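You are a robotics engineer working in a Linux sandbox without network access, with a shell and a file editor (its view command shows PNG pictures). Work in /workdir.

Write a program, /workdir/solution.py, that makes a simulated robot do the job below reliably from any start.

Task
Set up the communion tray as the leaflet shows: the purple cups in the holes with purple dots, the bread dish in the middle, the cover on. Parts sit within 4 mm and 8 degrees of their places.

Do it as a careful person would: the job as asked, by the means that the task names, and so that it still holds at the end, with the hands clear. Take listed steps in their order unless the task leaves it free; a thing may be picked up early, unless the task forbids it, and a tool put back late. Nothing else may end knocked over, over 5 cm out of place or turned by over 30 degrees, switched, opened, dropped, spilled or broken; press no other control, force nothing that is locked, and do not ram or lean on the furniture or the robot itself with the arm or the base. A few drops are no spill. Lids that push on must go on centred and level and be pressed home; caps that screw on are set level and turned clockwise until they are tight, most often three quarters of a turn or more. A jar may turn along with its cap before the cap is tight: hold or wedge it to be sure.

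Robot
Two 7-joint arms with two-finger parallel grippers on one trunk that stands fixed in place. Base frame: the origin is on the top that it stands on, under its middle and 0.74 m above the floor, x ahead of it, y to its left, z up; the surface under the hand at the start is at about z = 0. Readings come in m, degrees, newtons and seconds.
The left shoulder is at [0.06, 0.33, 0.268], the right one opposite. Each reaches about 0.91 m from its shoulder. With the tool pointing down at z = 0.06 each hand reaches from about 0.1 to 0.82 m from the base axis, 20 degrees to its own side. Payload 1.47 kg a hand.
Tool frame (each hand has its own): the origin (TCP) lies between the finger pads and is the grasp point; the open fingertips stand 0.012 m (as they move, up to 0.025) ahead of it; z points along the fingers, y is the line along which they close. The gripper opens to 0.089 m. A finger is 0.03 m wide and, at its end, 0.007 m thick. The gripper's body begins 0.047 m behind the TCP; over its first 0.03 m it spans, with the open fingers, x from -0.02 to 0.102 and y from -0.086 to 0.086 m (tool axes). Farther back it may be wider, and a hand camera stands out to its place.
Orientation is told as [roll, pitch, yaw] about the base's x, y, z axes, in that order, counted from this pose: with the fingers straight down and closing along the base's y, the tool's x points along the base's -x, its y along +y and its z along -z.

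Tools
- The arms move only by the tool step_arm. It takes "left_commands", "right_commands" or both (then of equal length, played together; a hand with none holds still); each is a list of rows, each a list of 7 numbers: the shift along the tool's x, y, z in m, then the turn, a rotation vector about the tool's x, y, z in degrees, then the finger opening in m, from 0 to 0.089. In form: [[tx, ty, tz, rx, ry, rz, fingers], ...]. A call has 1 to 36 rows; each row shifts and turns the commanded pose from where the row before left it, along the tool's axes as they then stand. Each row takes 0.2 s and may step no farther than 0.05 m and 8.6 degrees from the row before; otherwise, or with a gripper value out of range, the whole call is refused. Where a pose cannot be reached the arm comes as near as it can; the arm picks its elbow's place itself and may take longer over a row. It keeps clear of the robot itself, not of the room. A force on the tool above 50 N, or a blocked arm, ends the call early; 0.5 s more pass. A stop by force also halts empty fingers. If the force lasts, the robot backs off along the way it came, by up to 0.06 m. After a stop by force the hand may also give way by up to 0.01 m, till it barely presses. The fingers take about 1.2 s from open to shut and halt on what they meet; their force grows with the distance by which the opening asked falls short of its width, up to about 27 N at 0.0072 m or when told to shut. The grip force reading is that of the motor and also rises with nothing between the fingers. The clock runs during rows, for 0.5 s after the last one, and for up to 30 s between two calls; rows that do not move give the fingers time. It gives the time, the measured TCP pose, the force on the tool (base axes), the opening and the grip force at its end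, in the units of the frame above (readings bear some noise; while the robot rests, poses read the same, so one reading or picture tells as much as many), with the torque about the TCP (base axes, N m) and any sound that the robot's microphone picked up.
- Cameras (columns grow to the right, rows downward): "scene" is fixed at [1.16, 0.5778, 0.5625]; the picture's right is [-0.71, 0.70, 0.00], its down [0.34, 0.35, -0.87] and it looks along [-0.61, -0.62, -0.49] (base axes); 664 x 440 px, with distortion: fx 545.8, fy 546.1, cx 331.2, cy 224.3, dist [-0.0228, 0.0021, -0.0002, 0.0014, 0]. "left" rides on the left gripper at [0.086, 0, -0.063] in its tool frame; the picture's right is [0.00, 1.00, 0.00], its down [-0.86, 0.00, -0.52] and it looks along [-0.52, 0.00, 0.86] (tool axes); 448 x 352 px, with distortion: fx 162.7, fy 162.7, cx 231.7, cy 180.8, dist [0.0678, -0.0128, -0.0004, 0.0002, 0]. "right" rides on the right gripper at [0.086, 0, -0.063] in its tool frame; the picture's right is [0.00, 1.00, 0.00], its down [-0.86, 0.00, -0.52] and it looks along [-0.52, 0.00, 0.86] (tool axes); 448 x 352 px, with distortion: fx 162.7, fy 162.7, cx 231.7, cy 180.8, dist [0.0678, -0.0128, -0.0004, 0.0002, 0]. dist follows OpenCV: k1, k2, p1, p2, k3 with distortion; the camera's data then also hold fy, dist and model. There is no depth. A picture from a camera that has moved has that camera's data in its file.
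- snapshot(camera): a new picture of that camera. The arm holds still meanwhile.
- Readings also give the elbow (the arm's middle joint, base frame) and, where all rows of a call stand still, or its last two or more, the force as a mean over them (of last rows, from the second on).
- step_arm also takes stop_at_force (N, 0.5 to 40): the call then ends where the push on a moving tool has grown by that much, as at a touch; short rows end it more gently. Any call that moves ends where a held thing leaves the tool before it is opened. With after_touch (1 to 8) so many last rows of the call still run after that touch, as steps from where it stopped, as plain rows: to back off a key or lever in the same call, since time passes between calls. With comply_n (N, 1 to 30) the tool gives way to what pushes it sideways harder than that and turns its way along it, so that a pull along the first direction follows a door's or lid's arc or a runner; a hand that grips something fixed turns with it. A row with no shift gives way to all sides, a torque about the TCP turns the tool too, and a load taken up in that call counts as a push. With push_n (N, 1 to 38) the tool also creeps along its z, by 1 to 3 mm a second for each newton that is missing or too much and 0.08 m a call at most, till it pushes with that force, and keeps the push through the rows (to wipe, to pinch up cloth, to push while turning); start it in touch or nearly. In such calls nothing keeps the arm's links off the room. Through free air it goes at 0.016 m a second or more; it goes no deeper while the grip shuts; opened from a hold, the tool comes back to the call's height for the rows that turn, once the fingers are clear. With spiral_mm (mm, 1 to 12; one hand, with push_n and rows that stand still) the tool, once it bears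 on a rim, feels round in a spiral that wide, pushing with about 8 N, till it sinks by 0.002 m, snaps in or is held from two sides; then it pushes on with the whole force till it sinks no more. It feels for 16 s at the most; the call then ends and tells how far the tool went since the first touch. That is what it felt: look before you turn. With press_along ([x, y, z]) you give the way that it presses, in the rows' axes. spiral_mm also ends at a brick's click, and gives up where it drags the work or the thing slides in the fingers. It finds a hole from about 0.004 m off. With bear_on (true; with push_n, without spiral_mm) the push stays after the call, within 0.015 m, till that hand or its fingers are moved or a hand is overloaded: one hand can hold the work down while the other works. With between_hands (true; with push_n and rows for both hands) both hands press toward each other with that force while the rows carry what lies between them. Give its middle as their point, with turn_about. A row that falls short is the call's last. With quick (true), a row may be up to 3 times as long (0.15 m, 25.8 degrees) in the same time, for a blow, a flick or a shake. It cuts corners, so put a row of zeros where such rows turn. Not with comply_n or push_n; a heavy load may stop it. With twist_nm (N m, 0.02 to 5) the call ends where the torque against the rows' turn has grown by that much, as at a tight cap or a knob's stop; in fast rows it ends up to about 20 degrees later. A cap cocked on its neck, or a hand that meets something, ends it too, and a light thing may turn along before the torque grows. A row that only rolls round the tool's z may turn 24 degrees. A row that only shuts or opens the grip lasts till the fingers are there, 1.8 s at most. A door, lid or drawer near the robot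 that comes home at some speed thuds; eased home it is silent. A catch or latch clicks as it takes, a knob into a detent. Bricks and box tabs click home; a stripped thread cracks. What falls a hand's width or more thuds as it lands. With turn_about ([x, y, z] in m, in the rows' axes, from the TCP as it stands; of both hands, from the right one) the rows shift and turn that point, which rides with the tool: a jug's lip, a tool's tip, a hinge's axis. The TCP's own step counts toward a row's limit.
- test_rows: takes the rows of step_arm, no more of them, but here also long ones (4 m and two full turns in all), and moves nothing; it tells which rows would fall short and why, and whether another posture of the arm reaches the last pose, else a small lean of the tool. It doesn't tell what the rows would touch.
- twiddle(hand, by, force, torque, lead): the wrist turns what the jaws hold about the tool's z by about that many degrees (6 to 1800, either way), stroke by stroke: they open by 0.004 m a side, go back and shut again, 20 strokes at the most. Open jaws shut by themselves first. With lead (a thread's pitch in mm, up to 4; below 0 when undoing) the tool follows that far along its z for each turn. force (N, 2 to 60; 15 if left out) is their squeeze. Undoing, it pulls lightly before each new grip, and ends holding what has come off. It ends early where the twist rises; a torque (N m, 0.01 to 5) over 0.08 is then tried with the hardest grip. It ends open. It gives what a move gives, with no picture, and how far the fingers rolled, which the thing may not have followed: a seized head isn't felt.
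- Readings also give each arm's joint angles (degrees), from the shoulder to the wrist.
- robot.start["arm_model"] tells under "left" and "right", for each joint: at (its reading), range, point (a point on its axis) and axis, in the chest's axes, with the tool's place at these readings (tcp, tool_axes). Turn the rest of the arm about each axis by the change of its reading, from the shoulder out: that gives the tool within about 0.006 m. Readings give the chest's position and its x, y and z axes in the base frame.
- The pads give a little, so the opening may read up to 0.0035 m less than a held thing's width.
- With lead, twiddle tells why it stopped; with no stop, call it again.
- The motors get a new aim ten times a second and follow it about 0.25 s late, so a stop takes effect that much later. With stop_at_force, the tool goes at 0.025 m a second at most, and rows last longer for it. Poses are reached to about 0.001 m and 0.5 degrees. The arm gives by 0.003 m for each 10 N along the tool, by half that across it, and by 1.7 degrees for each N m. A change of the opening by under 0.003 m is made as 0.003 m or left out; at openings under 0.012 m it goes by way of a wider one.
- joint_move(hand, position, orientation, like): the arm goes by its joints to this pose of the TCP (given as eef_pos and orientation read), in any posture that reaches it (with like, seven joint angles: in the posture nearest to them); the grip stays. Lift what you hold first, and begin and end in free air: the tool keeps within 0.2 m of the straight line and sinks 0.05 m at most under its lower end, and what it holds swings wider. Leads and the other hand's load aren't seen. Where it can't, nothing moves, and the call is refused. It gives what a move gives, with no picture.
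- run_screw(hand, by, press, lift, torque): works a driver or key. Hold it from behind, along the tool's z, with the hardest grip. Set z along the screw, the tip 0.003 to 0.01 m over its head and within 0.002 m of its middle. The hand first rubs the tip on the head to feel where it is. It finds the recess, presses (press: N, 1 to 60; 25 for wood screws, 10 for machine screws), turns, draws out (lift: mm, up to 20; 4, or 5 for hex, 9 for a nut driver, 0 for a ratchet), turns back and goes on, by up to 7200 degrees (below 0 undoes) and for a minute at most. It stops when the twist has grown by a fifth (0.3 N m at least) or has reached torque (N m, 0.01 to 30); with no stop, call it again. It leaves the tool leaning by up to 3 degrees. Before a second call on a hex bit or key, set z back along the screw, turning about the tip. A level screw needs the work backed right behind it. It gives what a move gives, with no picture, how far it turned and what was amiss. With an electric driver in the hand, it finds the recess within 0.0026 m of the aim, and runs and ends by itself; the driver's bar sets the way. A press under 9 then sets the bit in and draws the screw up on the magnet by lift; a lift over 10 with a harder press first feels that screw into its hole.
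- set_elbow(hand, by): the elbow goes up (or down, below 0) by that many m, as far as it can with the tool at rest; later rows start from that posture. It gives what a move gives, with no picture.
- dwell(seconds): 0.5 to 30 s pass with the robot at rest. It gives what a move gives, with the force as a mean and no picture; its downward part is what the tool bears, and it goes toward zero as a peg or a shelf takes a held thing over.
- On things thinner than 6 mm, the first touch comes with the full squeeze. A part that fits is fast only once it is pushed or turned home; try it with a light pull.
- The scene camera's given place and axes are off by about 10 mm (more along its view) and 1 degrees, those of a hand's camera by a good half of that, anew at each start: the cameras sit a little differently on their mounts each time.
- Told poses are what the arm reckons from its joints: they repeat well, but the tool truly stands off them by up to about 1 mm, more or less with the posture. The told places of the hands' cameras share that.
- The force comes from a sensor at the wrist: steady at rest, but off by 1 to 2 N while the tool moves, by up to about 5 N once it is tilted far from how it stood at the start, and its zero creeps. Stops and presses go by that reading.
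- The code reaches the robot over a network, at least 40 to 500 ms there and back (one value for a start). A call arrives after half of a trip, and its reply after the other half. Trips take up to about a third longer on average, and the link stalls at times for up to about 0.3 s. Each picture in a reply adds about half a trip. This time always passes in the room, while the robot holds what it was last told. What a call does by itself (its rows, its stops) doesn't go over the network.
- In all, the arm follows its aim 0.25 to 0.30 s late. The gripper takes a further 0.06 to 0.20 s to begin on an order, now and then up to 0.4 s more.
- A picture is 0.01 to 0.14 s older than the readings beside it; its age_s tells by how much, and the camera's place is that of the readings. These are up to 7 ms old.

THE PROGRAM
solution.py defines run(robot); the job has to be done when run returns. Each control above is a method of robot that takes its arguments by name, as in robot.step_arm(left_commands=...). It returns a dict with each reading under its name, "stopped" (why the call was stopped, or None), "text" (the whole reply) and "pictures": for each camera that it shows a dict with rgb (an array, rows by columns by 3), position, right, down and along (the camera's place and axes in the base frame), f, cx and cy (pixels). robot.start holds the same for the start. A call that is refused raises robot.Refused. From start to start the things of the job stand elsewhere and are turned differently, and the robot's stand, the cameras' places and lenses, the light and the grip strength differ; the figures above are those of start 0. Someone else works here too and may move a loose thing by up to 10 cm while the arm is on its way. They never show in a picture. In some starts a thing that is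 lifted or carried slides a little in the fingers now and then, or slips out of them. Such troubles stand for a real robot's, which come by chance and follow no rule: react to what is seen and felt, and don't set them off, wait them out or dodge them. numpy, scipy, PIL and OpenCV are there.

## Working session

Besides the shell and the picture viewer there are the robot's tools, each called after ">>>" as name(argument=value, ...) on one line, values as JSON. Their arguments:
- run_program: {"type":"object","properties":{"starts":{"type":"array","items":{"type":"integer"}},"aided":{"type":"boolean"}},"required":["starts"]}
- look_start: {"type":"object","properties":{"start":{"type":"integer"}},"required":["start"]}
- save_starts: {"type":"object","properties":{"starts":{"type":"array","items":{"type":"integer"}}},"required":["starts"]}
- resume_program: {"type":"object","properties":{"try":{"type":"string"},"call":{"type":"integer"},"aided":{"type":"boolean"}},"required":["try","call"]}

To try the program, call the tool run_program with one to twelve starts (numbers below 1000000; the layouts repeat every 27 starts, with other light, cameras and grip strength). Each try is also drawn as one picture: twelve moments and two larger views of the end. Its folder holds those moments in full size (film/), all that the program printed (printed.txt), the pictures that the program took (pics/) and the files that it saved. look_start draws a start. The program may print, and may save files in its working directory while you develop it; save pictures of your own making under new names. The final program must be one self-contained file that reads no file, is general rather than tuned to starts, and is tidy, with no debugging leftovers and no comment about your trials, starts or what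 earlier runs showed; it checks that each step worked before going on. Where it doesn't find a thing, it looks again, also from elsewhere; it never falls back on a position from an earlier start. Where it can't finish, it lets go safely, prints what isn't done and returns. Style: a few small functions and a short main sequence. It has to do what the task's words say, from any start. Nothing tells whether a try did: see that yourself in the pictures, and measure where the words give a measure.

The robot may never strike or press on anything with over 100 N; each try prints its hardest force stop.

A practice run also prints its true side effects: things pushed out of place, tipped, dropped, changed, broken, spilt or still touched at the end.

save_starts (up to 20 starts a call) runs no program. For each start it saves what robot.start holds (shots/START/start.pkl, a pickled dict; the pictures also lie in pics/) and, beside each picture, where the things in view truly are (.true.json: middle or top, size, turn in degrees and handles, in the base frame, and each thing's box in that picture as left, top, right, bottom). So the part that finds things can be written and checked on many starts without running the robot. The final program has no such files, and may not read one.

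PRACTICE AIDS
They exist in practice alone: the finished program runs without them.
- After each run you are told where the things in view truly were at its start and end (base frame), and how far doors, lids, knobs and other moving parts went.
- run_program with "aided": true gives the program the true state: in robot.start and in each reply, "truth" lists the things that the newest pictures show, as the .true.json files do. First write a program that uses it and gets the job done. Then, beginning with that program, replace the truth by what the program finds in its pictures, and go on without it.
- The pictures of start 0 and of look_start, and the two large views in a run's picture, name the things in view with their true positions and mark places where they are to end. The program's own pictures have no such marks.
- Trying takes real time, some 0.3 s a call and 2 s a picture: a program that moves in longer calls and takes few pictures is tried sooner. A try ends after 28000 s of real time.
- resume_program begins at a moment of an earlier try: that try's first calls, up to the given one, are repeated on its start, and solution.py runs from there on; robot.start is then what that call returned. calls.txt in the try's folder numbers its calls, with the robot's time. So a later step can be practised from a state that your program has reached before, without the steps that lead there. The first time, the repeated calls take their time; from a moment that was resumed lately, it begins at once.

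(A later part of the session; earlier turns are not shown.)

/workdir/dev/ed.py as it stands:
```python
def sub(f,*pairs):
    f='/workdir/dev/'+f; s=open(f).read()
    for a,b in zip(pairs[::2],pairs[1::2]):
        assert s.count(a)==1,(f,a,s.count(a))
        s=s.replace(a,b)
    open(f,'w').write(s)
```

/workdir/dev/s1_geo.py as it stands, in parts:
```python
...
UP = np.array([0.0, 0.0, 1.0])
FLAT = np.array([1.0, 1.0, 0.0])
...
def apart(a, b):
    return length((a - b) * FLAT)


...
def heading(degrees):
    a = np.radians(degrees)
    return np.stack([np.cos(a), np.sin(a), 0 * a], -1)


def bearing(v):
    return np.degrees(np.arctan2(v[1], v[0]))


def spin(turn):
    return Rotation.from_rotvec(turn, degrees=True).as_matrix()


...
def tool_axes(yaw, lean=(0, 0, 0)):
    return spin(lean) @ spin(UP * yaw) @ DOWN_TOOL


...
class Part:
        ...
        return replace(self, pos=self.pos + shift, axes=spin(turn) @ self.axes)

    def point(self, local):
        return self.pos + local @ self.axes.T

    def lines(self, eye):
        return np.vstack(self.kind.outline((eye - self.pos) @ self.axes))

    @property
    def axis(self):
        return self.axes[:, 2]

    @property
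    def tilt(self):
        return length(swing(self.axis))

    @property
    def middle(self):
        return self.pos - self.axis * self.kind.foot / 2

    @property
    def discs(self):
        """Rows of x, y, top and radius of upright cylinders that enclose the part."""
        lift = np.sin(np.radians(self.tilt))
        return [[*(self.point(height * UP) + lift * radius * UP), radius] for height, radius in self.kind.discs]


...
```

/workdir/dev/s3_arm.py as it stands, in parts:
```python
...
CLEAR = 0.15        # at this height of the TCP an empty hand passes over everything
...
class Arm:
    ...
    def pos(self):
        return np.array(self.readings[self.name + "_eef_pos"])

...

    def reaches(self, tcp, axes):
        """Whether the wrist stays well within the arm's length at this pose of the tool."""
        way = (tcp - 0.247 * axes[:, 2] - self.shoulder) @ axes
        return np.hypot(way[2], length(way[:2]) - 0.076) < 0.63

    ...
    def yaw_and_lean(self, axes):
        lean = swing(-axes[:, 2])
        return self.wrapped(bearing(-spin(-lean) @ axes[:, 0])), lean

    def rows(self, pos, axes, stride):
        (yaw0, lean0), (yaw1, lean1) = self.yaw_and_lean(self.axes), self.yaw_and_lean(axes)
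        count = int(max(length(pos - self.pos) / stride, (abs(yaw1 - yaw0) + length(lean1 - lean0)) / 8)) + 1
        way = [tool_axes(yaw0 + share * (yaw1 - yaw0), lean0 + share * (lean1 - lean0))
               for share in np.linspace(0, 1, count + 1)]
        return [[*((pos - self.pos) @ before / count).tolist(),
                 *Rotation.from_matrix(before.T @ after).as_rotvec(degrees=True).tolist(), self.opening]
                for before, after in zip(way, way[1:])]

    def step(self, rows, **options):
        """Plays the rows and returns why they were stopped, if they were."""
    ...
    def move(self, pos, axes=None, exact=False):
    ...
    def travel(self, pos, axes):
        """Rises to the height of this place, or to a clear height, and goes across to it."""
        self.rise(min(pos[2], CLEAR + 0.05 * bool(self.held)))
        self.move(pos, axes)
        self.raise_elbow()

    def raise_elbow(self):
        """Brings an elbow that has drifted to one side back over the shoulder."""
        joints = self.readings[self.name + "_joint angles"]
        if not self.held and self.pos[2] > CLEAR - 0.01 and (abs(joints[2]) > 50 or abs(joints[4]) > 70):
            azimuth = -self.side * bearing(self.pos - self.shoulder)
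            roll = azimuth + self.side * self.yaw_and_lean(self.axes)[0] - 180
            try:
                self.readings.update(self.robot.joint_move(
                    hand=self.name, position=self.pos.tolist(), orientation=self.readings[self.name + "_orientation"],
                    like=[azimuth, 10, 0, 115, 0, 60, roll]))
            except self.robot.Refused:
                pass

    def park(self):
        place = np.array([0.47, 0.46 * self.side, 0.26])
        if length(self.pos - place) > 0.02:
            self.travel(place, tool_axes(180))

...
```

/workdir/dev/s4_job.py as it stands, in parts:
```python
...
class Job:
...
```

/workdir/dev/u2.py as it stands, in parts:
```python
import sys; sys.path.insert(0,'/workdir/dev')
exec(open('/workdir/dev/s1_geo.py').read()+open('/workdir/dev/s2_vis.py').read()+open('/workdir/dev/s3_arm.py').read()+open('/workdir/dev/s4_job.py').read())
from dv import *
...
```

```bash
cd /workdir/dev; python3 - <<'E'
from ed import sub
sub('s3_arm.py','''        (yaw0, lean0), (yaw1, lean1) = self.yaw_and_lean(self.axes), self.yaw_and_lean(axes)
''','''        (yaw0, lean0), (yaw1, lean1) = self.yaw_and_lean(self.axes), self.yaw_and_lean(axes)
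        yaw0 += 360 * self.side * round((self.joints[6] - self.roll_for(yaw0)) / 360)
''',
'''    def reaches(self, tcp, axes):''','''    @property
    def joints(self):
        return self.readings[self.name + "_joint angles"]

    @property
    def azimuth(self):
        return -self.side * bearing(self.pos - self.shoulder)

    def roll_for(self, yaw):
        """The angle of the last joint that gives the upright tool this yaw."""
        return self.azimuth + self.side * yaw - 180

    def reaches(self, tcp, axes):''',
'''        joints = self.readings[self.name + "_joint angles"]
        if not self.held and self.pos[2] > CLEAR - 0.01 and (abs(joints[2]) > 50 or abs(joints[4]) > 70):
            azimuth = -self.side * bearing(self.pos - self.shoulder)
            roll = azimuth + self.side * self.yaw_and_lean(self.axes)[0] - 180
''','''        if not self.held and self.pos[2] > CLEAR - 0.01 and (abs(self.joints[2]) > 50 or abs(self.joints[4]) > 70):
''','like=[azimuth, 10, 0, 115, 0, 60, roll]))','like=[self.azimuth, 10, 0, 115, 0, 60, self.roll_for(self.yaw_and_lean(self.axes)[0])]))')
E
cat s1_geo.py s2_vis.py s3_arm.py s4_job.py > ../solution.py; cat >> ../solution.py <<'E'

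def run(robot):
    job = Job(robot); arm = job.right
    job.right.park(); job.left.park()
    F = open('log.txt', 'w')
    print('parked', arm.joints, job.left.joints, file=F)
    for az in (-25, -10, 5, 20, 35):
        base = arm.shoulder * FLAT + 0.15 * UP
        arm.travel(base + 0.45 * heading(az), tool_axes(180))
        arm.readings.update(robot.joint_move(hand='right', position=arm.pos.tolist(), orientation=arm.readings['right_orientation'], like=[az, 10, 0, 115, 0, 60, arm.roll_for(-180)]))
        arm.move(base + 0.55 * heading(az))
        stop = arm.step(arm.rows(base + 0.725 * heading(az), tool_axes(180), 0.006))
        print(az, 'BLOCKED' if stop and 'blocked' in stop else 'free', arm.joints[:4], round(apart(arm.pos, arm.shoulder), 3), file=F, flush=True)
        arm.step(arm.rows(base + 0.5 * heading(az), tool_axes(180), 0.03))
    arm.park()
E
rm -rf ../__pycache__
```

```text
(no output)
```

>>> run_program(starts=[3,5,6,7,9,19], aided=true)

```text
start 3: the program ran to its end; ended at 78 s after 29 calls; force stops 0; side effects: none; picture: runs/015_start3/film.png
truly, at the start (base frame, m): communion tray middle [0.457, -0.077, 0.014], turned 166.0 degrees; cup insert middle [0.463, -0.348, 0.015], turned 90.0 degrees; communion cup middle [0.665, -0.315, 0.025], turned 90.0 degrees; communion cup middle [0.68, -0.429, 0.025], turned 177.0 degrees; communion cup middle [0.649, -0.511, 0.019], turned -91.0 degrees; communion cup middle [0.601, -0.381, 0.025], turned 90.0 degrees; communion cup middle [0.675, -0.249, 0.025], turned 45.0 degrees; communion cup middle [0.608, -0.331, 0.025], turned 143.0 degrees; communion cup middle [0.717, 0.122, 0.013], turned 88.0 degrees; communion cup middle [0.614, 0.293, 0.025], turned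 109.0 degrees; communion cup middle [0.673, 0.252, 0.025], turned -155.0 degrees; communion cup middle [0.591, 0.105, 0.025], turned 93.0 degrees; communion cup middle [0.588, 0.172, 0.025], turned 93.0 degrees; communion cup middle [0.584, 0.238, 0.025], turned 93.0 degrees; bread dish middle [0.575, -0.514, 0.016], turned 24.0 degrees; tray cover middle [0.447, 0.198, 0.058], turned 93.0 degrees
truly, at the end (base frame, m): communion tray middle [0.457, -0.077, 0.014], turned 166.0 degrees; cup insert middle [0.463, -0.348, 0.015], turned 90.0 degrees; communion cup middle [0.665, -0.315, 0.025], turned 90.0 degrees; communion cup middle [0.68, -0.429, 0.025], turned 177.0 degrees; communion cup middle [0.649, -0.511, 0.019], turned -91.0 degrees; communion cup middle [0.601, -0.381, 0.025], turned 90.0 degrees; communion cup middle [0.675, -0.249, 0.025], turned 45.0 degrees; communion cup middle [0.608, -0.331, 0.025], turned 143.0 degrees; communion cup middle [0.717, 0.122, 0.013], turned 88.0 degrees; communion cup middle [0.614, 0.293, 0.025], turned 109.0 degrees; communion cup middle [0.673, 0.252, 0.025], turned -155.0 degrees; communion cup middle [0.591, 0.105, 0.025], turned 93.0 degrees; communion cup middle [0.588, 0.172, 0.025], turned 93.0 degrees; communion cup middle [0.584, 0.238, 0.025], turned 93.0 degrees; bread dish middle [0.575, -0.514, 0.016], turned 24.0 degrees; tray cover middle [0.447, 0.198, 0.058], turned 93.0 degrees

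start 5: the program ran to its end; ended at 89 s after 29 calls; force stops 0; side effects: none; picture: runs/015_start5/film.png
truly, at the start (base frame, m): communion tray middle [0.521, -0.054, 0.014], turned 85.0 degrees; cup insert middle [0.463, -0.348, 0.015], turned 90.0 degrees; communion cup middle [0.649, -0.37, 0.025], turned -1.0 degrees; communion cup middle [0.692, -0.284, 0.025], turned 137.0 degrees; communion cup middle [0.697, -0.489, 0.019], turned -131.0 degrees; communion cup middle [0.601, -0.381, 0.025], turned 90.0 degrees; communion cup middle [0.534, -0.518, 0.013], turned 20.0 degrees; communion cup middle [0.601, -0.315, 0.025], turned 90.0 degrees; communion cup middle [0.671, 0.333, 0.025], turned -43.0 degrees; communion cup middle [0.692, 0.231, 0.025], turned 1.0 degrees; communion cup middle [0.52, 0.329, 0.025], turned 161.0 degrees; communion cup middle [0.622, 0.132, 0.025], turned -100.0 degrees; communion cup middle [0.609, 0.18, 0.025], turned 91.0 degrees; communion cup middle [0.595, 0.229, 0.025], turned -94.0 degrees; bread dish middle [0.63, -0.448, 0.022], turned 90.0 degrees; tray cover middle [0.444, 0.18, 0.058], turned -174.0 degrees
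truly, at the end (base frame, m): communion tray middle [0.521, -0.054, 0.014], turned 85.0 degrees; cup insert middle [0.463, -0.348, 0.015], turned 90.0 degrees; communion cup middle [0.649, -0.37, 0.025], turned -1.0 degrees; communion cup middle [0.692, -0.284, 0.025], turned 137.0 degrees; communion cup middle [0.697, -0.489, 0.019], turned -131.0 degrees; communion cup middle [0.601, -0.381, 0.025], turned 90.0 degrees; communion cup middle [0.534, -0.518, 0.013], turned 20.0 degrees; communion cup middle [0.601, -0.315, 0.025], turned 90.0 degrees; communion cup middle [0.671, 0.333, 0.025], turned -43.0 degrees; communion cup middle [0.692, 0.231, 0.025], turned 1.0 degrees; communion cup middle [0.52, 0.329, 0.025], turned 161.0 degrees; communion cup middle [0.622, 0.132, 0.025], turned -100.0 degrees; communion cup middle [0.609, 0.18, 0.025], turned 91.0 degrees; communion cup middle [0.595, 0.229, 0.025], turned -94.0 degrees; bread dish middle [0.63, -0.448, 0.022], turned 90.0 degrees; tray cover middle [0.444, 0.18, 0.058], turned -174.0 degrees

start 6: the program ran to its end; ended at 83 s after 28 calls; force stops 0; side effects: none; picture: runs/015_start6/film.png
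truly, at the start (base frame, m): communion tray middle [0.462, -0.041, 0.014], turned 88.0 degrees; cup insert middle [0.439, -0.269, 0.015], turned -92.0 degrees; communion cup middle [0.484, -0.464, 0.019], turned -12.0 degrees; communion cup middle [0.66, -0.196, 0.025], turned 89.0 degrees; communion cup middle [0.676, -0.279, 0.025], turned -156.0 degrees; communion cup middle [0.594, -0.328, 0.025], turned 89.0 degrees; communion cup middle [0.596, -0.195, 0.025], turned 89.0 degrees; communion cup middle [0.595, -0.262, 0.025], turned 89.0 degrees; communion cup middle [0.665, 0.283, 0.025], turned -96.0 degrees; communion cup middle [0.669, 0.161, 0.025], turned 40.0 degrees; communion cup middle [0.655, 0.211, 0.025], turned 93.0 degrees; communion cup middle [0.654, 0.361, 0.025], turned -2.0 degrees; communion cup middle [0.591, 0.208, 0.025], turned 93.0 degrees; communion cup middle [0.588, 0.26, 0.025], turned 6.0 degrees; bread dish middle [0.644, -0.441, 0.02], turned 12.0 degrees; tray cover middle [0.451, 0.233, 0.058], turned 93.0 degrees
truly, at the end (base frame, m): communion tray middle [0.462, -0.041, 0.014], turned 88.0 degrees; cup insert middle [0.439, -0.269, 0.015], turned -92.0 degrees; communion cup middle [0.484, -0.464, 0.019], turned -12.0 degrees; communion cup middle [0.66, -0.196, 0.025], turned 89.0 degrees; communion cup middle [0.676, -0.279, 0.025], turned -156.0 degrees; communion cup middle [0.594, -0.328, 0.025], turned 89.0 degrees; communion cup middle [0.596, -0.195, 0.025], turned 89.0 degrees; communion cup middle [0.595, -0.262, 0.025], turned 89.0 degrees; communion cup middle [0.665, 0.283, 0.025], turned -96.0 degrees; communion cup middle [0.669, 0.161, 0.025], turned 40.0 degrees; communion cup middle [0.655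, 0.211, 0.025], turned 93.0 degrees; communion cup middle [0.654, 0.361, 0.025], turned -2.0 degrees; communion cup middle [0.591, 0.208, 0.025], turned 93.0 degrees; communion cup middle [0.588, 0.26, 0.025], turned 6.0 degrees; bread dish middle [0.644, -0.441, 0.02], turned 12.0 degrees; tray cover middle [0.451, 0.233, 0.058], turned 93.0 degrees

start 7: the program ran to its end; ended at 85 s after 28 calls; force stops 0; side effects: none; picture: runs/015_start7/film.png
truly, at the start (base frame, m): communion tray middle [0.539, -0.039, 0.014], turned 3.0 degrees; cup insert middle [0.45, -0.371, 0.015], turned 160.0 degrees; communion cup middle [0.665, -0.265, 0.025], turned 90.0 degrees; communion cup middle [0.665, -0.198, 0.025], turned 90.0 degrees; communion cup middle [0.682, -0.469, 0.019], turned -106.0 degrees; communion cup middle [0.601, -0.331, 0.025], turned 90.0 degrees; communion cup middle [0.58, -0.192, 0.025], turned -95.0 degrees; communion cup middle [0.601, -0.265, 0.025], turned 90.0 degrees; communion cup middle [0.559, 0.147, 0.025], turned 98.0 degrees; communion cup middle [0.667, 0.269, 0.025], turned 51.0 degrees; communion cup middle [0.595, 0.355, 0.025], turned 175.0 degrees; communion cup middle [0.61, 0.142, 0.025], turned 88.0 degrees; communion cup middle [0.612, 0.209, 0.025], turned 88.0 degrees; communion cup middle [0.615, 0.275, 0.025], turned 88.0 degrees; bread dish middle [0.663, -0.397, 0.022], turned -104.0 degrees; tray cover middle [0.446, 0.307, 0.058], turned 88.0 degrees
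truly, at the end (base frame, m): communion tray middle [0.539, -0.039, 0.014], turned 3.0 degrees; cup insert middle [0.45, -0.371, 0.015], turned 160.0 degrees; communion cup middle [0.665, -0.265, 0.025], turned 90.0 degrees; communion cup middle [0.665, -0.198, 0.025], turned 90.0 degrees; communion cup middle [0.682, -0.469, 0.019], turned -106.0 degrees; communion cup middle [0.601, -0.331, 0.025], turned 90.0 degrees; communion cup middle [0.58, -0.192, 0.025], turned -95.0 degrees; communion cup middle [0.601, -0.265, 0.025], turned 90.0 degrees; communion cup middle [0.559, 0.147, 0.025], turned 98.0 degrees; communion cup middle [0.667, 0.269, 0.025], turned 51.0 degrees; communion cup middle [0.595, 0.355, 0.025], turned 175.0 degrees; communion cup middle [0.61, 0.142, 0.025], turned 88.0 degrees; communion cup middle [0.612, 0.209, 0.025], turned 88.0 degrees; communion cup middle [0.615, 0.275, 0.025], turned 88.0 degrees; bread dish middle [0.663, -0.397, 0.022], turned -104.0 degrees; tray cover middle [0.446, 0.307, 0.058], turned 88.0 degrees

start 9: the program ran to its end; ended at 81 s after 29 calls; force stops 0; side effects: none; picture: runs/015_start9/film.png
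truly, at the start (base frame, m): communion tray middle [0.449, -0.077, 0.014], turned 84.0 degrees; cup insert middle [0.443, -0.35, 0.015], turned -178.0 degrees; communion cup middle [0.581, -0.512, 0.019], turned -5.0 degrees; communion cup middle [0.681, -0.261, 0.025], turned -120.0 degrees; communion cup middle [0.657, -0.32, 0.025], turned 123.0 degrees; communion cup middle [0.601, -0.381, 0.025], turned 90.0 degrees; communion cup middle [0.601, -0.248, 0.025], turned 90.0 degrees; communion cup middle [0.601, -0.315, 0.025], turned 90.0 degrees; communion cup middle [0.687, 0.227, 0.025], turned -67.0 degrees; communion cup middle [0.665, 0.088, 0.025], turned 90.0 degrees; communion cup middle [0.68, 0.303, 0.025], turned -138.0 degrees; communion cup middle [0.601, 0.088, 0.025], turned 90.0 degrees; communion cup middle [0.615, 0.271, 0.025], turned 171.0 degrees; communion cup middle [0.601, 0.221, 0.025], turned 90.0 degrees; bread dish middle [0.655, -0.448, 0.022], turned 156.0 degrees; tray cover middle [0.462, 0.188, 0.058], turned 90.0 degrees
truly, at the end (base frame, m): communion tray middle [0.449, -0.077, 0.014], turned 84.0 degrees; cup insert middle [0.443, -0.35, 0.015], turned -178.0 degrees; communion cup middle [0.581, -0.512, 0.019], turned -5.0 degrees; communion cup middle [0.681, -0.261, 0.025], turned -120.0 degrees; communion cup middle [0.657, -0.32, 0.025], turned 123.0 degrees; communion cup middle [0.601, -0.381, 0.025], turned 90.0 degrees; communion cup middle [0.601, -0.248, 0.025], turned 90.0 degrees; communion cup middle [0.601, -0.315, 0.025], turned 90.0 degrees; communion cup middle [0.687, 0.227, 0.025], turned -67.0 degrees; communion cup middle [0.665, 0.088, 0.025], turned 90.0 degrees; communion cup middle [0.68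, 0.303, 0.025], turned -138.0 degrees; communion cup middle [0.601, 0.088, 0.025], turned 90.0 degrees; communion cup middle [0.615, 0.271, 0.025], turned 171.0 degrees; communion cup middle [0.601, 0.221, 0.025], turned 90.0 degrees; bread dish middle [0.655, -0.448, 0.022], turned 156.0 degrees; tray cover middle [0.462, 0.188, 0.058], turned 90.0 degrees

start 19: the program ran to its end; ended at 77 s after 28 calls; force stops 0; side effects: none; picture: runs/015_start19/film.png
truly, at the start (base frame, m): communion tray middle [0.546, -0.032, 0.014], turned 79.0 degrees; cup insert middle [0.421, -0.387, 0.015], turned -96.0 degrees; communion cup middle [0.507, -0.233, 0.025], turned -180.0 degrees; communion cup middle [0.665, -0.198, 0.025], turned 90.0 degrees; communion cup middle [0.599, -0.46, 0.013], turned 32.0 degrees; communion cup middle [0.569, -0.339, 0.025], turned 9.0 degrees; communion cup middle [0.601, -0.198, 0.025], turned 90.0 degrees; communion cup middle [0.601, -0.265, 0.025], turned 90.0 degrees; communion cup middle [0.665, 0.271, 0.025], turned 90.0 degrees; communion cup middle [0.592, 0.149, 0.025], turned -124.0 degrees; communion cup middle [0.665, 0.205, 0.025], turned 90.0 degrees; communion cup middle [0.671, 0.351, 0.025], turned 122.0 degrees; communion cup middle [0.611, 0.227, 0.025], turned 165.0 degrees; communion cup middle [0.604, 0.312, 0.025], turned 153.0 degrees; bread dish middle [0.636, -0.446, 0.02], turned -167.0 degrees; tray cover middle [0.44, 0.233, 0.058], turned -175.0 degrees
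truly, at the end (base frame, m): communion tray middle [0.546, -0.032, 0.014], turned 79.0 degrees; cup insert middle [0.421, -0.387, 0.015], turned -96.0 degrees; communion cup middle [0.507, -0.233, 0.025], turned -180.0 degrees; communion cup middle [0.665, -0.198, 0.025], turned 90.0 degrees; communion cup middle [0.599, -0.46, 0.013], turned 32.0 degrees; communion cup middle [0.569, -0.339, 0.025], turned 9.0 degrees; communion cup middle [0.601, -0.198, 0.025], turned 90.0 degrees; communion cup middle [0.601, -0.265, 0.025], turned 90.0 degrees; communion cup middle [0.665, 0.271, 0.025], turned 90.0 degrees; communion cup middle [0.592, 0.149, 0.025], turned -124.0 degrees; communion cup middle [0.665, 0.205, 0.025], turned 90.0 degrees; communion cup middle [0.671, 0.351, 0.025], turned 122.0 degrees; communion cup middle [0.611, 0.227, 0.025], turned 165.0 degrees; communion cup middle [0.604, 0.312, 0.025], turned 153.0 degrees; bread dish middle [0.636, -0.446, 0.02], turned -167.0 degrees; tray cover middle [0.44, 0.233, 0.058], turned -175.0 degrees
```

```bash
cd /workdir; for r in runs/015_*; do echo $r; cat $r/log.txt; done; grep -l "blocked" runs/01[0-3]*/log.txt
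```

```text
runs/015_start19
parked [16.2, -10.0, -31.6, 120.8, -5.6, 67.9, -13.2] [1.6, -9.1, -18.2, 121.1, -2.8, 67.8, -15.0]
-25 free [-23.0, 69.5, -10.8, 21.3] 0.712
-10 free [-10.0, 67.9, 0.2, 23.8] 0.713
5 BLOCKED [2.3, 59.6, 5.4, 36.5] 0.707
20 free [18.3, 69.5, 9.1, 21.1] 0.712
35 free [33.2, 69.2, 9.0, 21.6] 0.713
runs/015_start3
parked [31.2, -12.8, -45.2, 121.1, -9.6, 68.2, -9.6] [13.1, -9.8, -28.8, 120.7, -5.0, 68.0, -13.5]
-25 BLOCKED [-18.4, 57.2, -16.1, 43.6] 0.702
-10 BLOCKED [-6.2, 57.6, -10.1, 42.0] 0.705
5 BLOCKED [5.0, 56.9, 0.2, 41.1] 0.704
20 BLOCKED [18.3, 58.3, 5.1, 38.9] 0.706
35 free [32.8, 67.3, 9.3, 25.3] 0.712
runs/015_start5
parked [32.4, -12.6, -46.2, 120.8, -10.0, 68.5, -9.1] [0.7, -9.1, -17.3, 121.0, -2.7, 67.6, -15.4]
-25 BLOCKED [-21.4, 53.6, -7.3, 49.0] 0.696
-10 BLOCKED [-10.0, 57.4, -0.2, 41.8] 0.705
5 BLOCKED [5.0, 59.3, -0.3, 38.7] 0.706
20 BLOCKED [20.6, 58.0, -0.4, 39.3] 0.704
35 free [34.9, 68.2, 0.4, 23.4] 0.713
runs/015_start6
parked [-21.7, -8.8, 3.9, 121.1, 0.6, 67.7, -18.2] [13.0, -9.8, -28.8, 120.8, -5.0, 68.0, -13.5]
-25 free [-24.8, 69.3, -0.5, 21.4] 0.712
-10 free [-10.2, 69.0, 0.9, 21.9] 0.712
5 free [3.9, 65.8, 4.2, 27.8] 0.713
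20 BLOCKED [17.8, 67.0, 8.6, 25.0] 0.715
35 free [32.9, 69.3, 12.0, 21.7] 0.713
runs/015_start7
parked [12.4, -9.7, -28.2, 120.9, -4.9, 67.8, -13.5] [1.7, -8.8, -18.1, 120.7, -3.1, 68.0, -14.9]
-25 free [-23.1, 69.3, -10.3, 21.4] 0.713
-10 free [-9.8, 67.2, -1.1, 25.2] 0.712
5 BLOCKED [5.3, 64.5, -0.9, 29.5] 0.711
20 BLOCKED [20.1, 65.8, 0.0, 27.1] 0.714
35 free [33.7, 67.0, 5.5, 25.7] 0.713
runs/015_start9
parked [32.3, -13.2, -46.0, 121.2, -10.2, 68.2, -9.1] [13.3, -9.8, -28.8, 120.7, -5.2, 68.1, -13.3]
-25 BLOCKED [-21.3, 54.8, -7.8, 47.1] 0.698
-10 BLOCKED [-10.1, 55.5, 0.0, 44.8] 0.703
5 BLOCKED [4.8, 58.7, 0.2, 39.5] 0.708
20 BLOCKED [18.3, 58.6, 5.4, 38.1] 0.707
35 free [32.9, 67.4, 9.0, 24.9] 0.713
runs/013_start5/log.txt
runs/013_start6/log.txt
```

```bash
cd /workdir; sed -i 's/for az in (-25, -10, 5, 20, 35)/for az in (-32, -40, -48, -56, -66)/' solution.py
```

```text
(no output)
```

>>> run_program(starts=[3,5,9], aided=true)

```text
start 3: the program ran to its end; ended at 80 s after 29 calls; force stops 0; side effects: none; picture: runs/016_start3/film.png
truly, at the start (base frame, m): communion tray middle [0.457, -0.077, 0.014], turned 166.0 degrees; cup insert middle [0.463, -0.348, 0.015], turned 90.0 degrees; communion cup middle [0.665, -0.315, 0.025], turned 90.0 degrees; communion cup middle [0.68, -0.429, 0.025], turned 177.0 degrees; communion cup middle [0.649, -0.511, 0.019], turned -91.0 degrees; communion cup middle [0.601, -0.381, 0.025], turned 90.0 degrees; communion cup middle [0.675, -0.249, 0.025], turned 45.0 degrees; communion cup middle [0.608, -0.331, 0.025], turned 143.0 degrees; communion cup middle [0.717, 0.122, 0.013], turned 88.0 degrees; communion cup middle [0.614, 0.293, 0.025], turned 109.0 degrees; communion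 cup middle [0.673, 0.252, 0.025], turned -155.0 degrees; communion cup middle [0.591, 0.105, 0.025], turned 93.0 degrees; communion cup middle [0.588, 0.172, 0.025], turned 93.0 degrees; communion cup middle [0.584, 0.238, 0.025], turned 93.0 degrees; bread dish middle [0.575, -0.514, 0.016], turned 24.0 degrees; tray cover middle [0.447, 0.198, 0.058], turned 93.0 degrees
truly, at the end (base frame, m): communion tray middle [0.457, -0.077, 0.014], turned 166.0 degrees; cup insert middle [0.463, -0.348, 0.015], turned 90.0 degrees; communion cup middle [0.665, -0.315, 0.025], turned 90.0 degrees; communion cup middle [0.68, -0.429, 0.025], turned 177.0 degrees; communion cup middle [0.649, -0.511, 0.019], turned -91.0 degrees; communion cup middle [0.601, -0.381, 0.025], turned 90.0 degrees; communion cup middle [0.675, -0.249, 0.025], turned 45.0 degrees; communion cup middle [0.608, -0.331, 0.025], turned 143.0 degrees; communion cup middle [0.717, 0.122, 0.013], turned 88.0 degrees; communion cup middle [0.614, 0.293, 0.025], turned 109.0 degrees; communion cup middle [0.673, 0.252, 0.025], turned -155.0 degrees; communion cup middle [0.591, 0.105, 0.025], turned 93.0 degrees; communion cup middle [0.588, 0.172, 0.025], turned 93.0 degrees; communion cup middle [0.584, 0.238, 0.025], turned 93.0 degrees; bread dish middle [0.575, -0.514, 0.016], turned 24.0 degrees; tray cover middle [0.447, 0.198, 0.058], turned 93.0 degrees

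start 5: the program ran to its end; ended at 86 s after 29 calls; force stops 0; side effects: none; picture: runs/016_start5/film.png
truly, at the start (base frame, m): communion tray middle [0.521, -0.054, 0.014], turned 85.0 degrees; cup insert middle [0.463, -0.348, 0.015], turned 90.0 degrees; communion cup middle [0.649, -0.37, 0.025], turned -1.0 degrees; communion cup middle [0.692, -0.284, 0.025], turned 137.0 degrees; communion cup middle [0.697, -0.489, 0.019], turned -131.0 degrees; communion cup middle [0.601, -0.381, 0.025], turned 90.0 degrees; communion cup middle [0.534, -0.518, 0.013], turned 20.0 degrees; communion cup middle [0.601, -0.315, 0.025], turned 90.0 degrees; communion cup middle [0.671, 0.333, 0.025], turned -43.0 degrees; communion cup middle [0.692, 0.231, 0.025], turned 1.0 degrees; communion cup middle [0.52, 0.329, 0.025], turned 161.0 degrees; communion cup middle [0.622, 0.132, 0.025], turned -100.0 degrees; communion cup middle [0.609, 0.18, 0.025], turned 91.0 degrees; communion cup middle [0.595, 0.229, 0.025], turned -94.0 degrees; bread dish middle [0.63, -0.448, 0.022], turned 90.0 degrees; tray cover middle [0.444, 0.18, 0.058], turned -174.0 degrees
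truly, at the end (base frame, m): communion tray middle [0.521, -0.054, 0.014], turned 85.0 degrees; cup insert middle [0.463, -0.348, 0.015], turned 90.0 degrees; communion cup middle [0.649, -0.37, 0.025], turned -1.0 degrees; communion cup middle [0.692, -0.284, 0.025], turned 137.0 degrees; communion cup middle [0.697, -0.489, 0.019], turned -131.0 degrees; communion cup middle [0.601, -0.381, 0.025], turned 90.0 degrees; communion cup middle [0.534, -0.518, 0.013], turned 20.0 degrees; communion cup middle [0.601, -0.315, 0.025], turned 90.0 degrees; communion cup middle [0.671, 0.333, 0.025], turned -43.0 degrees; communion cup middle [0.692, 0.231, 0.025], turned 1.0 degrees; communion cup middle [0.52, 0.329, 0.025], turned 161.0 degrees; communion cup middle [0.622, 0.132, 0.025], turned -100.0 degrees; communion cup middle [0.609, 0.18, 0.025], turned 91.0 degrees; communion cup middle [0.595, 0.229, 0.025], turned -94.0 degrees; bread dish middle [0.63, -0.448, 0.022], turned 90.0 degrees; tray cover middle [0.444, 0.18, 0.058], turned -174.0 degrees

start 9: the program crashed; ended at 62 s after 24 calls; force stops 0; side effects: communion leaflet is still touched; picture: runs/016_start9/film.png
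truly, at the start (base frame, m): communion tray middle [0.449, -0.077, 0.014], turned 84.0 degrees; cup insert middle [0.443, -0.35, 0.015], turned -178.0 degrees; communion cup middle [0.581, -0.512, 0.019], turned -5.0 degrees; communion cup middle [0.681, -0.261, 0.025], turned -120.0 degrees; communion cup middle [0.657, -0.32, 0.025], turned 123.0 degrees; communion cup middle [0.601, -0.381, 0.025], turned 90.0 degrees; communion cup middle [0.601, -0.248, 0.025], turned 90.0 degrees; communion cup middle [0.601, -0.315, 0.025], turned 90.0 degrees; communion cup middle [0.687, 0.227, 0.025], turned -67.0 degrees; communion cup middle [0.665, 0.088, 0.025], turned 90.0 degrees; communion cup middle [0.68, 0.303, 0.025], turned -138.0 degrees; communion cup middle [0.601, 0.088, 0.025], turned 90.0 degrees; communion cup middle [0.615, 0.271, 0.025], turned 171.0 degrees; communion cup middle [0.601, 0.221, 0.025], turned 90.0 degrees; bread dish middle [0.655, -0.448, 0.022], turned 156.0 degrees; tray cover middle [0.462, 0.188, 0.058], turned 90.0 degrees
truly, at the end (base frame, m): communion tray middle [0.449, -0.077, 0.014], turned 84.0 degrees; cup insert middle [0.443, -0.35, 0.015], turned -178.0 degrees; communion cup middle [0.581, -0.512, 0.019], turned -5.0 degrees; communion cup middle [0.681, -0.261, 0.025], turned -120.0 degrees; communion cup middle [0.657, -0.32, 0.025], turned 123.0 degrees; communion cup middle [0.601, -0.381, 0.025], turned 90.0 degrees; communion cup middle [0.601, -0.248, 0.025], turned 90.0 degrees; communion cup middle [0.601, -0.315, 0.025], turned 90.0 degrees; communion cup middle [0.687, 0.227, 0.025], turned -67.0 degrees; communion cup middle [0.665, 0.088, 0.025], turned 90.0 degrees; communion cup middle [0.68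, 0.303, 0.025], turned -138.0 degrees; communion cup middle [0.601, 0.088, 0.025], turned 90.0 degrees; communion cup middle [0.615, 0.271, 0.025], turned 171.0 degrees; communion cup middle [0.601, 0.221, 0.025], turned 90.0 degrees; bread dish middle [0.655, -0.448, 0.022], turned 156.0 degrees; tray cover middle [0.462, 0.188, 0.058], turned 90.0 degrees
Traceback (most recent call last):
  File "solution.py", line 978, in run
    arm.travel(base + 0.45 * heading(az), tool_axes(180))
    ~~~~~~~~~~^^^^^^^^^^^^^^^^^^^^^^^^^^^^^^^^^^^^^^^^^^^
  File "solution.py", line 529, in travel
    self.move(pos, axes)
    ~~~~~~~~~^^^^^^^^^^^
  File "solution.py", line 509, in move
    raise Mishap(f"the {self.name} arm was stopped")
<run_path>.Mishap: the right arm was stopped
```

```bash
cd /workdir; for r in runs/016_*; do echo $r; cat $r/log.txt; done
```

```text
runs/016_start3
parked [31.2, -12.8, -45.2, 121.1, -9.6, 68.2, -9.6] [13.1, -9.8, -28.8, 120.7, -5.0, 68.0, -13.5]
-32 BLOCKED [-28.4, 54.2, -7.6, 48.2] 0.697
-40 BLOCKED [-35.4, 55.1, -10.4, 46.6] 0.699
-48 BLOCKED [-43.0, 57.6, -12.7, 42.6] 0.702
-56 BLOCKED [-50.7, 60.9, -14.8, 36.5] 0.708
-66 free [-65.5, 66.9, -2.5, 25.8] 0.713
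runs/016_start5
parked [32.1, -12.7, -46.1, 120.8, -9.6, 68.5, -9.6] [0.7, -9.1, -17.3, 120.9, -2.8, 67.7, -15.1]
-32 BLOCKED [-31.8, 54.1, -0.3, 48.0] 0.697
-40 BLOCKED [-39.5, 56.0, -0.8, 44.7] 0.7
-48 BLOCKED [-47.6, 59.0, -1.1, 39.2] 0.705
-56 free [-56.1, 67.3, 0.5, 24.8] 0.713
-66 free [-65.7, 68.8, -1.6, 22.1] 0.714
runs/016_start9
parked [32.3, -13.2, -46.0, 121.2, -10.2, 68.2, -9.1] [13.3, -9.6, -28.9, 120.4, -5.0, 68.4, -13.4]
-32 BLOCKED [-31.4, 52.9, -1.0, 50.4] 0.695
-40 BLOCKED [-39.6, 55.0, -1.0, 46.4] 0.699
-48 BLOCKED [-47.4, 58.1, -1.3, 41.0] 0.704
-56 BLOCKED [-56.0, 61.8, -0.2, 34.3] 0.71
```

```bash
cd /workdir; grep -l set_elbow dev/*.py runs/*/solution.py | head; grep -h -B3 -A3 set_elbow runs/*/solution.py | head -40; grep -h -i "elbow" runs/00[3-9]*/calls.txt | head -5
```

```text
(no output)
```

```bash
cd /workdir/dev; cat s1_geo.py s2_vis.py s3_arm.py s4_job.py > ../solution.py; cat >> ../solution.py <<'E'

def run(robot):
    job = Job(robot); arm = job.right
    F = open('log.txt', 'w')
    def say(tag): print(tag, arm.readings['clock'], arm.joints, arm.pos, arm.readings[arm.name + '_orientation'], arm.readings[arm.name + '_elbow'][2], file=F, flush=True)
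    def up(by=0.3):
        try:
            out = robot.set_elbow(hand=arm.name, by=by); arm.readings.update(out); say('  up'); print('     ', out['text'][:160].replace('\n', '|'), file=F)
        except robot.Refused as e: print('  refused', e, file=F)
    job.right.park(); job.left.park(); say('park')
    arm.move(np.array([.68, -.3, .15])); say('far'); up(); up()
    arm.move(np.array([.45, -.05, .15]), tool_axes(-60)); say('near'); up()
    for spot, yaw in (((.52, -.27), -85), ((.45, -.4), -100), ((.5, -.3), -55)):
        for stages in (1, 2):
            arm.travel(np.array([*spot, .15]), tool_axes(yaw)); say(f'spot {yaw} {stages}'); up()
            for k in range(stages):
                arm.move(np.array([*spot, .13]), tool_axes(yaw) @ spin([0, 66 * (k + 1) / stages, 0])); say(' lean')
                if stages > 1: up()
            arm.move(np.array([*spot, .09])); say(' low')
            arm.move(np.array([*spot, .15])); arm.move(arm.pos, tool_axes(yaw)); say(' back')
    arm.park()
E
```

```text
(no output)
```

>>> run_program(starts=[9], aided=true)

```text
start 9: the program ran to its end; ended at 90 s after 53 calls; force stops 0; side effects: none; picture: runs/017_start9/film.png
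truly, at the start (base frame, m): communion tray middle [0.449, -0.077, 0.014], turned 84.0 degrees; cup insert middle [0.443, -0.35, 0.015], turned -178.0 degrees; communion cup middle [0.581, -0.512, 0.019], turned -5.0 degrees; communion cup middle [0.681, -0.261, 0.025], turned -120.0 degrees; communion cup middle [0.657, -0.32, 0.025], turned 123.0 degrees; communion cup middle [0.601, -0.381, 0.025], turned 90.0 degrees; communion cup middle [0.601, -0.248, 0.025], turned 90.0 degrees; communion cup middle [0.601, -0.315, 0.025], turned 90.0 degrees; communion cup middle [0.687, 0.227, 0.025], turned -67.0 degrees; communion cup middle [0.665, 0.088, 0.025], turned 90.0 degrees; communion cup middle [0.68, 0.303, 0.025], turned -138.0 degrees; communion cup middle [0.601, 0.088, 0.025], turned 90.0 degrees; communion cup middle [0.615, 0.271, 0.025], turned 171.0 degrees; communion cup middle [0.601, 0.221, 0.025], turned 90.0 degrees; bread dish middle [0.655, -0.448, 0.022], turned 156.0 degrees; tray cover middle [0.462, 0.188, 0.058], turned 90.0 degrees
truly, at the end (base frame, m): communion tray middle [0.449, -0.077, 0.014], turned 84.0 degrees; cup insert middle [0.443, -0.35, 0.015], turned -178.0 degrees; communion cup middle [0.581, -0.512, 0.019], turned -5.0 degrees; communion cup middle [0.681, -0.261, 0.025], turned -120.0 degrees; communion cup middle [0.657, -0.32, 0.025], turned 123.0 degrees; communion cup middle [0.601, -0.381, 0.025], turned 90.0 degrees; communion cup middle [0.601, -0.248, 0.025], turned 90.0 degrees; communion cup middle [0.601, -0.315, 0.025], turned 90.0 degrees; communion cup middle [0.687, 0.227, 0.025], turned -67.0 degrees; communion cup middle [0.665, 0.088, 0.025], turned 90.0 degrees; communion cup middle [0.68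, 0.303, 0.025], turned -138.0 degrees; communion cup middle [0.601, 0.088, 0.025], turned 90.0 degrees; communion cup middle [0.615, 0.271, 0.025], turned 171.0 degrees; communion cup middle [0.601, 0.221, 0.025], turned 90.0 degrees; bread dish middle [0.655, -0.448, 0.022], turned 156.0 degrees; tray cover middle [0.462, 0.188, 0.058], turned 90.0 degrees
```

```bash
cd /workdir; cat runs/017_*/log.txt | cut -c1-170
```

```text
park 10.6 [32.3, -13.2, -46.0, 121.2, -10.2, 68.2, -9.1] [ 0.4692 -0.4596  0.2595] [0.0, 0.1, 180.0] 0.5619
far 12.9 [29.0, 38.6, -36.2, 83.0, 23.6, 66.0, -10.7] [ 0.6806 -0.301   0.1505] [0.2, 0.1, 180.0] 0.471
  up 14.0 [26.0, 37.1, -31.7, 83.4, 20.4, 65.0, -9.0] [ 0.6803 -0.3006  0.1504] [0.1, 0.2, -180.0] 0.4751
      clock: 14.0|left_eef_pos: [0.4699, 0.4597, 0.261]|left_orientation: [-0.2, 0.0, 179.9]|left_ft_force: [0.0, 0.1, -0.2]|left_torque: [-0.02, -0.01, 0.0]|left_fin
  up 15.1 [18.1, 34.8, -20.5, 83.8, 12.8, 63.6, -4.7] [ 0.6802 -0.3006  0.1502] [0.1, 0.1, -180.0] 0.481
      clock: 15.1|left_eef_pos: [0.47, 0.4596, 0.261]|left_orientation: [-0.2, 0.0, 179.9]|left_ft_force: [0.0, 0.0, -0.2]|left_torque: [0.0, 0.01, 0.0]|left_finger_g
near 19.0 [30.8, 7.3, 5.0, 121.6, -0.9, 51.2, -83.6] [ 0.4498 -0.0495  0.1505] [-0.1, -0.1, -60.0] 0.5518
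  up 20.0 [30.8, 7.4, 5.0, 121.5, -0.8, 51.3, -83.6] [ 0.4501 -0.0496  0.1504] [-0.1, 0.0, -60.1] 0.552
      clock: 20.0|left_eef_pos: [0.47, 0.4596, 0.261]|left_orientation: [-0.2, 0.0, 179.9]|left_ft_force: [0.0, 0.0, -0.2]|left_torque: [0.0, 0.0, 0.0]|left_finger_ga
spot -85 1 21.9 [15.1, 4.6, -7.9, 125.3, 1.2, 50.2, -88.6] [ 0.5203 -0.2701  0.1492] [0.0, 0.3, -85.0] 0.5561
  up 22.8 [15.1, 4.6, -7.9, 125.3, 1.0, 50.2, -88.5] [ 0.5204 -0.2701  0.1492] [0.0, 0.1, -84.9] 0.5561
      clock: 22.8|left_eef_pos: [0.47, 0.4596, 0.261]|left_orientation: [-0.2, 0.0, 179.9]|left_ft_force: [-0.1, 0.1, -0.3]|left_torque: [-0.01, -0.01, 0.0]|left_fing
 lean 25.5 [-8.9, 27.7, -10.6, 113.2, 60.3, 88.2, -146.0] [ 0.5204 -0.2701  0.1303] [-0.2, 65.7, -85.1] 0.504
 low 26.5 [-9.6, 32.7, -9.6, 112.9, 61.8, 85.9, -150.1] [ 0.5199 -0.2696  0.0905] [0.4, 66.1, -84.9] 0.4871
 back 30.1 [14.8, 4.6, -7.6, 125.2, 1.1, 50.2, -88.9] [ 0.5203 -0.27    0.1491] [-0.1, 0.2, -84.5] 0.556
spot -85 2 31.0 [15.0, 4.4, -7.6, 125.4, 0.5, 50.0, -87.9] [ 0.5202 -0.2697  0.1499] [0.2, -0.2, -85.0] 0.5561
  up 32.0 [15.0, 4.4, -7.6, 125.4, 0.5, 50.0, -87.9] [ 0.5202 -0.2698  0.1499] [0.2, -0.2, -85.0] 0.5561
      clock: 32.0|left_eef_pos: [0.47, 0.4595, 0.261]|left_orientation: [-0.2, 0.0, 179.9]|left_ft_force: [0.0, 0.1, -0.1]|left_torque: [-0.02, 0.0, 0.0]|left_finger_
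 lean 33.8 [2.6, 11.7, -9.0, 122.5, 40.1, 60.4, -126.2] [ 0.5201 -0.27    0.1301] [-0.1, 33.0, -85.1] 0.5441
  up 34.8 [2.6, 11.7, -9.0, 122.6, 40.1, 60.3, -126.1] [ 0.5198 -0.2699  0.1299] [-0.2, 32.9, -85.1] 0.5441
      clock: 34.8|left_eef_pos: [0.47, 0.4595, 0.261]|left_orientation: [-0.2, 0.0, 179.9]|left_ft_force: [0.1, 0.0, -0.1]|left_torque: [-0.01, 0.01, 0.0]|left_finger
 lean 36.5 [-9.1, 27.7, -10.5, 113.4, 60.6, 88.4, -146.3] [ 0.5203 -0.2705  0.1306] [0.3, 66.1, -84.8] 0.5029
  up 37.5 [-9.1, 27.7, -10.5, 113.4, 60.6, 88.4, -146.2] [ 0.5202 -0.2702  0.1304] [0.1, 66.1, -85.0] 0.5029
      clock: 37.5|left_eef_pos: [0.47, 0.4595, 0.261]|left_orientation: [-0.2, 0.0, 179.9]|left_ft_force: [0.1, 0.1, 0.0]|left_torque: [-0.02, 0.02, 0.0]|left_finger_
 low 38.6 [-9.6, 32.9, -9.6, 112.6, 61.6, 86.1, -150.1] [ 0.5199 -0.2703  0.0901] [0.3, 66.1, -84.9] 0.4861
 back 42.3 [14.7, 4.4, -7.4, 125.4, 0.8, 50.2, -88.1] [ 0.5196 -0.2699  0.1498] [0.0, 0.0, -85.0] 0.5561
spot -100 1 43.8 [5.5, -8.5, -15.7, 139.7, -2.6, 48.0, -88.2] [ 0.4496 -0.3999  0.15  ] [0.5, 0.3, -100.0] 0.565
  up 44.7 [5.5, -8.4, -15.6, 139.6, -2.8, 48.1, -88.1] [ 0.4496 -0.3998  0.1498] [0.4, 0.2, -100.0] 0.5649
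      clock: 44.7|left_eef_pos: [0.47, 0.4596, 0.261]|left_orientation: [-0.2, 0.0, 179.9]|left_ft_force: [0.0, 0.1, 0.0]|left_torque: [-0.01, 0.0, 0.0]|left_finger_g
 lean 47.2 [-9.3, 23.5, -32.3, 123.6, 59.8, 94.6, -154.4] [ 0.4501 -0.4002  0.1302] [-0.3, 65.8, -100.0] 0.519
 low 48.3 [-10.8, 29.6, -30.2, 122.7, 62.1, 93.1, -158.8] [ 0.4502 -0.3999  0.0899] [-0.6, 65.9, -100.3] 0.5
 back 52.0 [6.6, -8.1, -16.6, 139.3, -2.7, 48.6, -88.4] [ 0.4496 -0.3993  0.1497] [-0.1, 0.3, -99.7] 0.565
spot -100 2 52.8 [6.5, -8.3, -16.4, 139.4, -3.2, 48.4, -87.5] [ 0.4503 -0.4002  0.1506] [0.3, -0.1, -100.2] 0.5651
  up 53.8 [6.5, -8.3, -16.4, 139.4, -3.2, 48.4, -87.5] [ 0.4502 -0.4001  0.1506] [0.3, 0.0, -100.2] 0.5651
      clock: 53.8|left_eef_pos: [0.47, 0.4595, 0.261]|left_orientation: [-0.2, 0.0, 179.9]|left_ft_force: [0.0, -0.1, -0.1]|left_torque: [0.01, 0.0, 0.0]|left_finger_
 lean 55.5 [3.3, 1.8, -29.1, 135.1, 38.1, 60.0, -130.6] [ 0.4497 -0.4006  0.1299] [-0.1, 32.9, -99.8] 0.559
  up 56.5 [3.3, 1.7, -29.1, 135.1, 38.0, 60.0, -130.5] [ 0.4497 -0.4005  0.13  ] [-0.1, 32.9, -99.8] 0.56
      clock: 56.5|left_eef_pos: [0.47, 0.4595, 0.261]|left_orientation: [-0.2, 0.0, 179.9]|left_ft_force: [0.0, 0.0, 0.0]|left_torque: [0.0, -0.01, 0.0]|left_finger_g
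 lean 58.3 [-9.5, 23.3, -32.2, 124.1, 60.3, 94.3, -154.5] [ 0.4505 -0.4005  0.1301] [0.2, 66.0, -100.2] 0.52
  up 59.5 [-25.5, 20.5, -14.7, 124.7, 56.3, 89.1, -152.0] [ 0.4495 -0.3994  0.13  ] [0.1, 66.1, -100.1] 0.5249
      clock: 59.5|left_eef_pos: [0.47, 0.4595, 0.2609]|left_orientation: [-0.2, 0.0, 179.9]|left_ft_force: [-0.1, 0.0, -0.2]|left_torque: [0.0, -0.01, 0.0]|left_finge
 low 60.6 [-26.0, 26.5, -13.8, 123.7, 57.8, 87.0, -156.2] [ 0.4501 -0.4005  0.0899] [0.1, 66.1, -100.1] 0.5081
 back 64.2 [-10.6, -7.7, 0.4, 139.4, 0.4, 48.3, -90.6] [ 0.4501 -0.3993  0.1491] [0.0, 0.3, -99.9] 0.5647
spot -55 1 66.1 [-2.1, 0.6, 6.1, 130.0, -0.4, 49.7, -121.0] [ 0.5002 -0.3003  0.1498] [-0.3, -0.1, -54.8] 0.5609
  up 67.0 [-2.2, 0.5, 6.1, 130.0, -0.3, 49.6, -120.9] [ 0.5004 -0.3003  0.1502] [-0.2, -0.1, -55.0] 0.5609
      clock: 67.0|left_eef_pos: [0.4699, 0.4596, 0.261]|left_orientation: [-0.2, 0.0, 179.9]|left_ft_force: [0.0, -0.1, -0.2]|left_torque: [0.02, 0.0, 0.0]|left_finge
 lean 69.5 [-20.7, 41.4, 5.7, 89.1, 33.9, 104.8, -148.5] [ 0.5001 -0.3002  0.1311] [0.5, 65.8, -54.4] 0.4531
 low 70.6 [-20.6, 45.8, 5.8, 88.9, 33.2, 101.2, -150.6] [ 0.4998 -0.2995  0.0895] [0.4, 65.9, -54.5] 0.4349
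 back 74.3 [-3.5, 0.4, 7.3, 130.2, 0.1, 49.5, -121.0] [ 0.4994 -0.3003  0.1493] [-0.1, 0.2, -55.2] 0.561
spot -55 2 75.1 [-3.5, 0.6, 7.4, 129.9, 0.1, 49.7, -121.5] [ 0.5012 -0.3002  0.1503] [0.0, 0.1, -54.7] 0.561
  up 76.1 [-3.5, 0.6, 7.4, 129.9, 0.1, 49.7, -121.5] [ 0.501  -0.3002  0.1501] [0.0, 0.2, -54.7] 0.5601
      clock: 76.1|left_eef_pos: [0.47, 0.4595, 0.261]|left_orientation: [-0.2, 0.0, 179.9]|left_ft_force: [0.0, -0.1, -0.2]|left_torque: [0.01, 0.0, 0.0]|left_finger_
 lean 77.8 [-12.0, 18.3, 4.7, 111.4, 23.0, 74.9, -143.2] [ 0.5003 -0.2993  0.1303] [-0.1, 32.8, -55.0] 0.5299
  up 78.8 [-12.1, 18.3, 4.6, 111.4, 22.9, 74.9, -143.2] [ 0.5002 -0.2996  0.1302] [-0.1, 32.8, -55.1] 0.53
      clock: 78.8|left_eef_pos: [0.47, 0.4595, 0.261]|left_orientation: [-0.2, 0.0, 179.9]|left_ft_force: [0.0, 0.0, -0.1]|left_torque: [0.0, 0.0, 0.0]|left_finger_ga
 lean 80.6 [-20.6, 41.6, 5.3, 89.0, 34.2, 104.9, -148.9] [ 0.5001 -0.3009  0.1299] [0.9, 66.0, -54.1] 0.4531
  up 81.5 [-20.6, 41.4, 5.3, 89.3, 34.2, 104.8, -148.9] [ 0.4993 -0.3001  0.1302] [0.9, 66.0, -54.2] 0.453
      clock: 81.5|left_eef_pos: [0.47, 0.4595, 0.261]|left_orientation: [-0.2, 0.0, 179.9]|left_ft_force: [-0.1, -0.2, -0.1]|left_torque: [0.02, -0.01, 0.0]|left_fing
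 low 82.6 [-20.4, 45.9, 5.5, 88.7, 33.5, 101.5, -150.9] [ 0.5001 -0.2999  0.0897] [1.0, 66.0, -54.1] 0.435
 back 86.2 [-3.1, 0.6, 7.0, 129.8, -0.1, 49.7, -121.2] [ 0.5007 -0.3003  0.1501] [-0.2, 0.1, -54.8] 0.56
```

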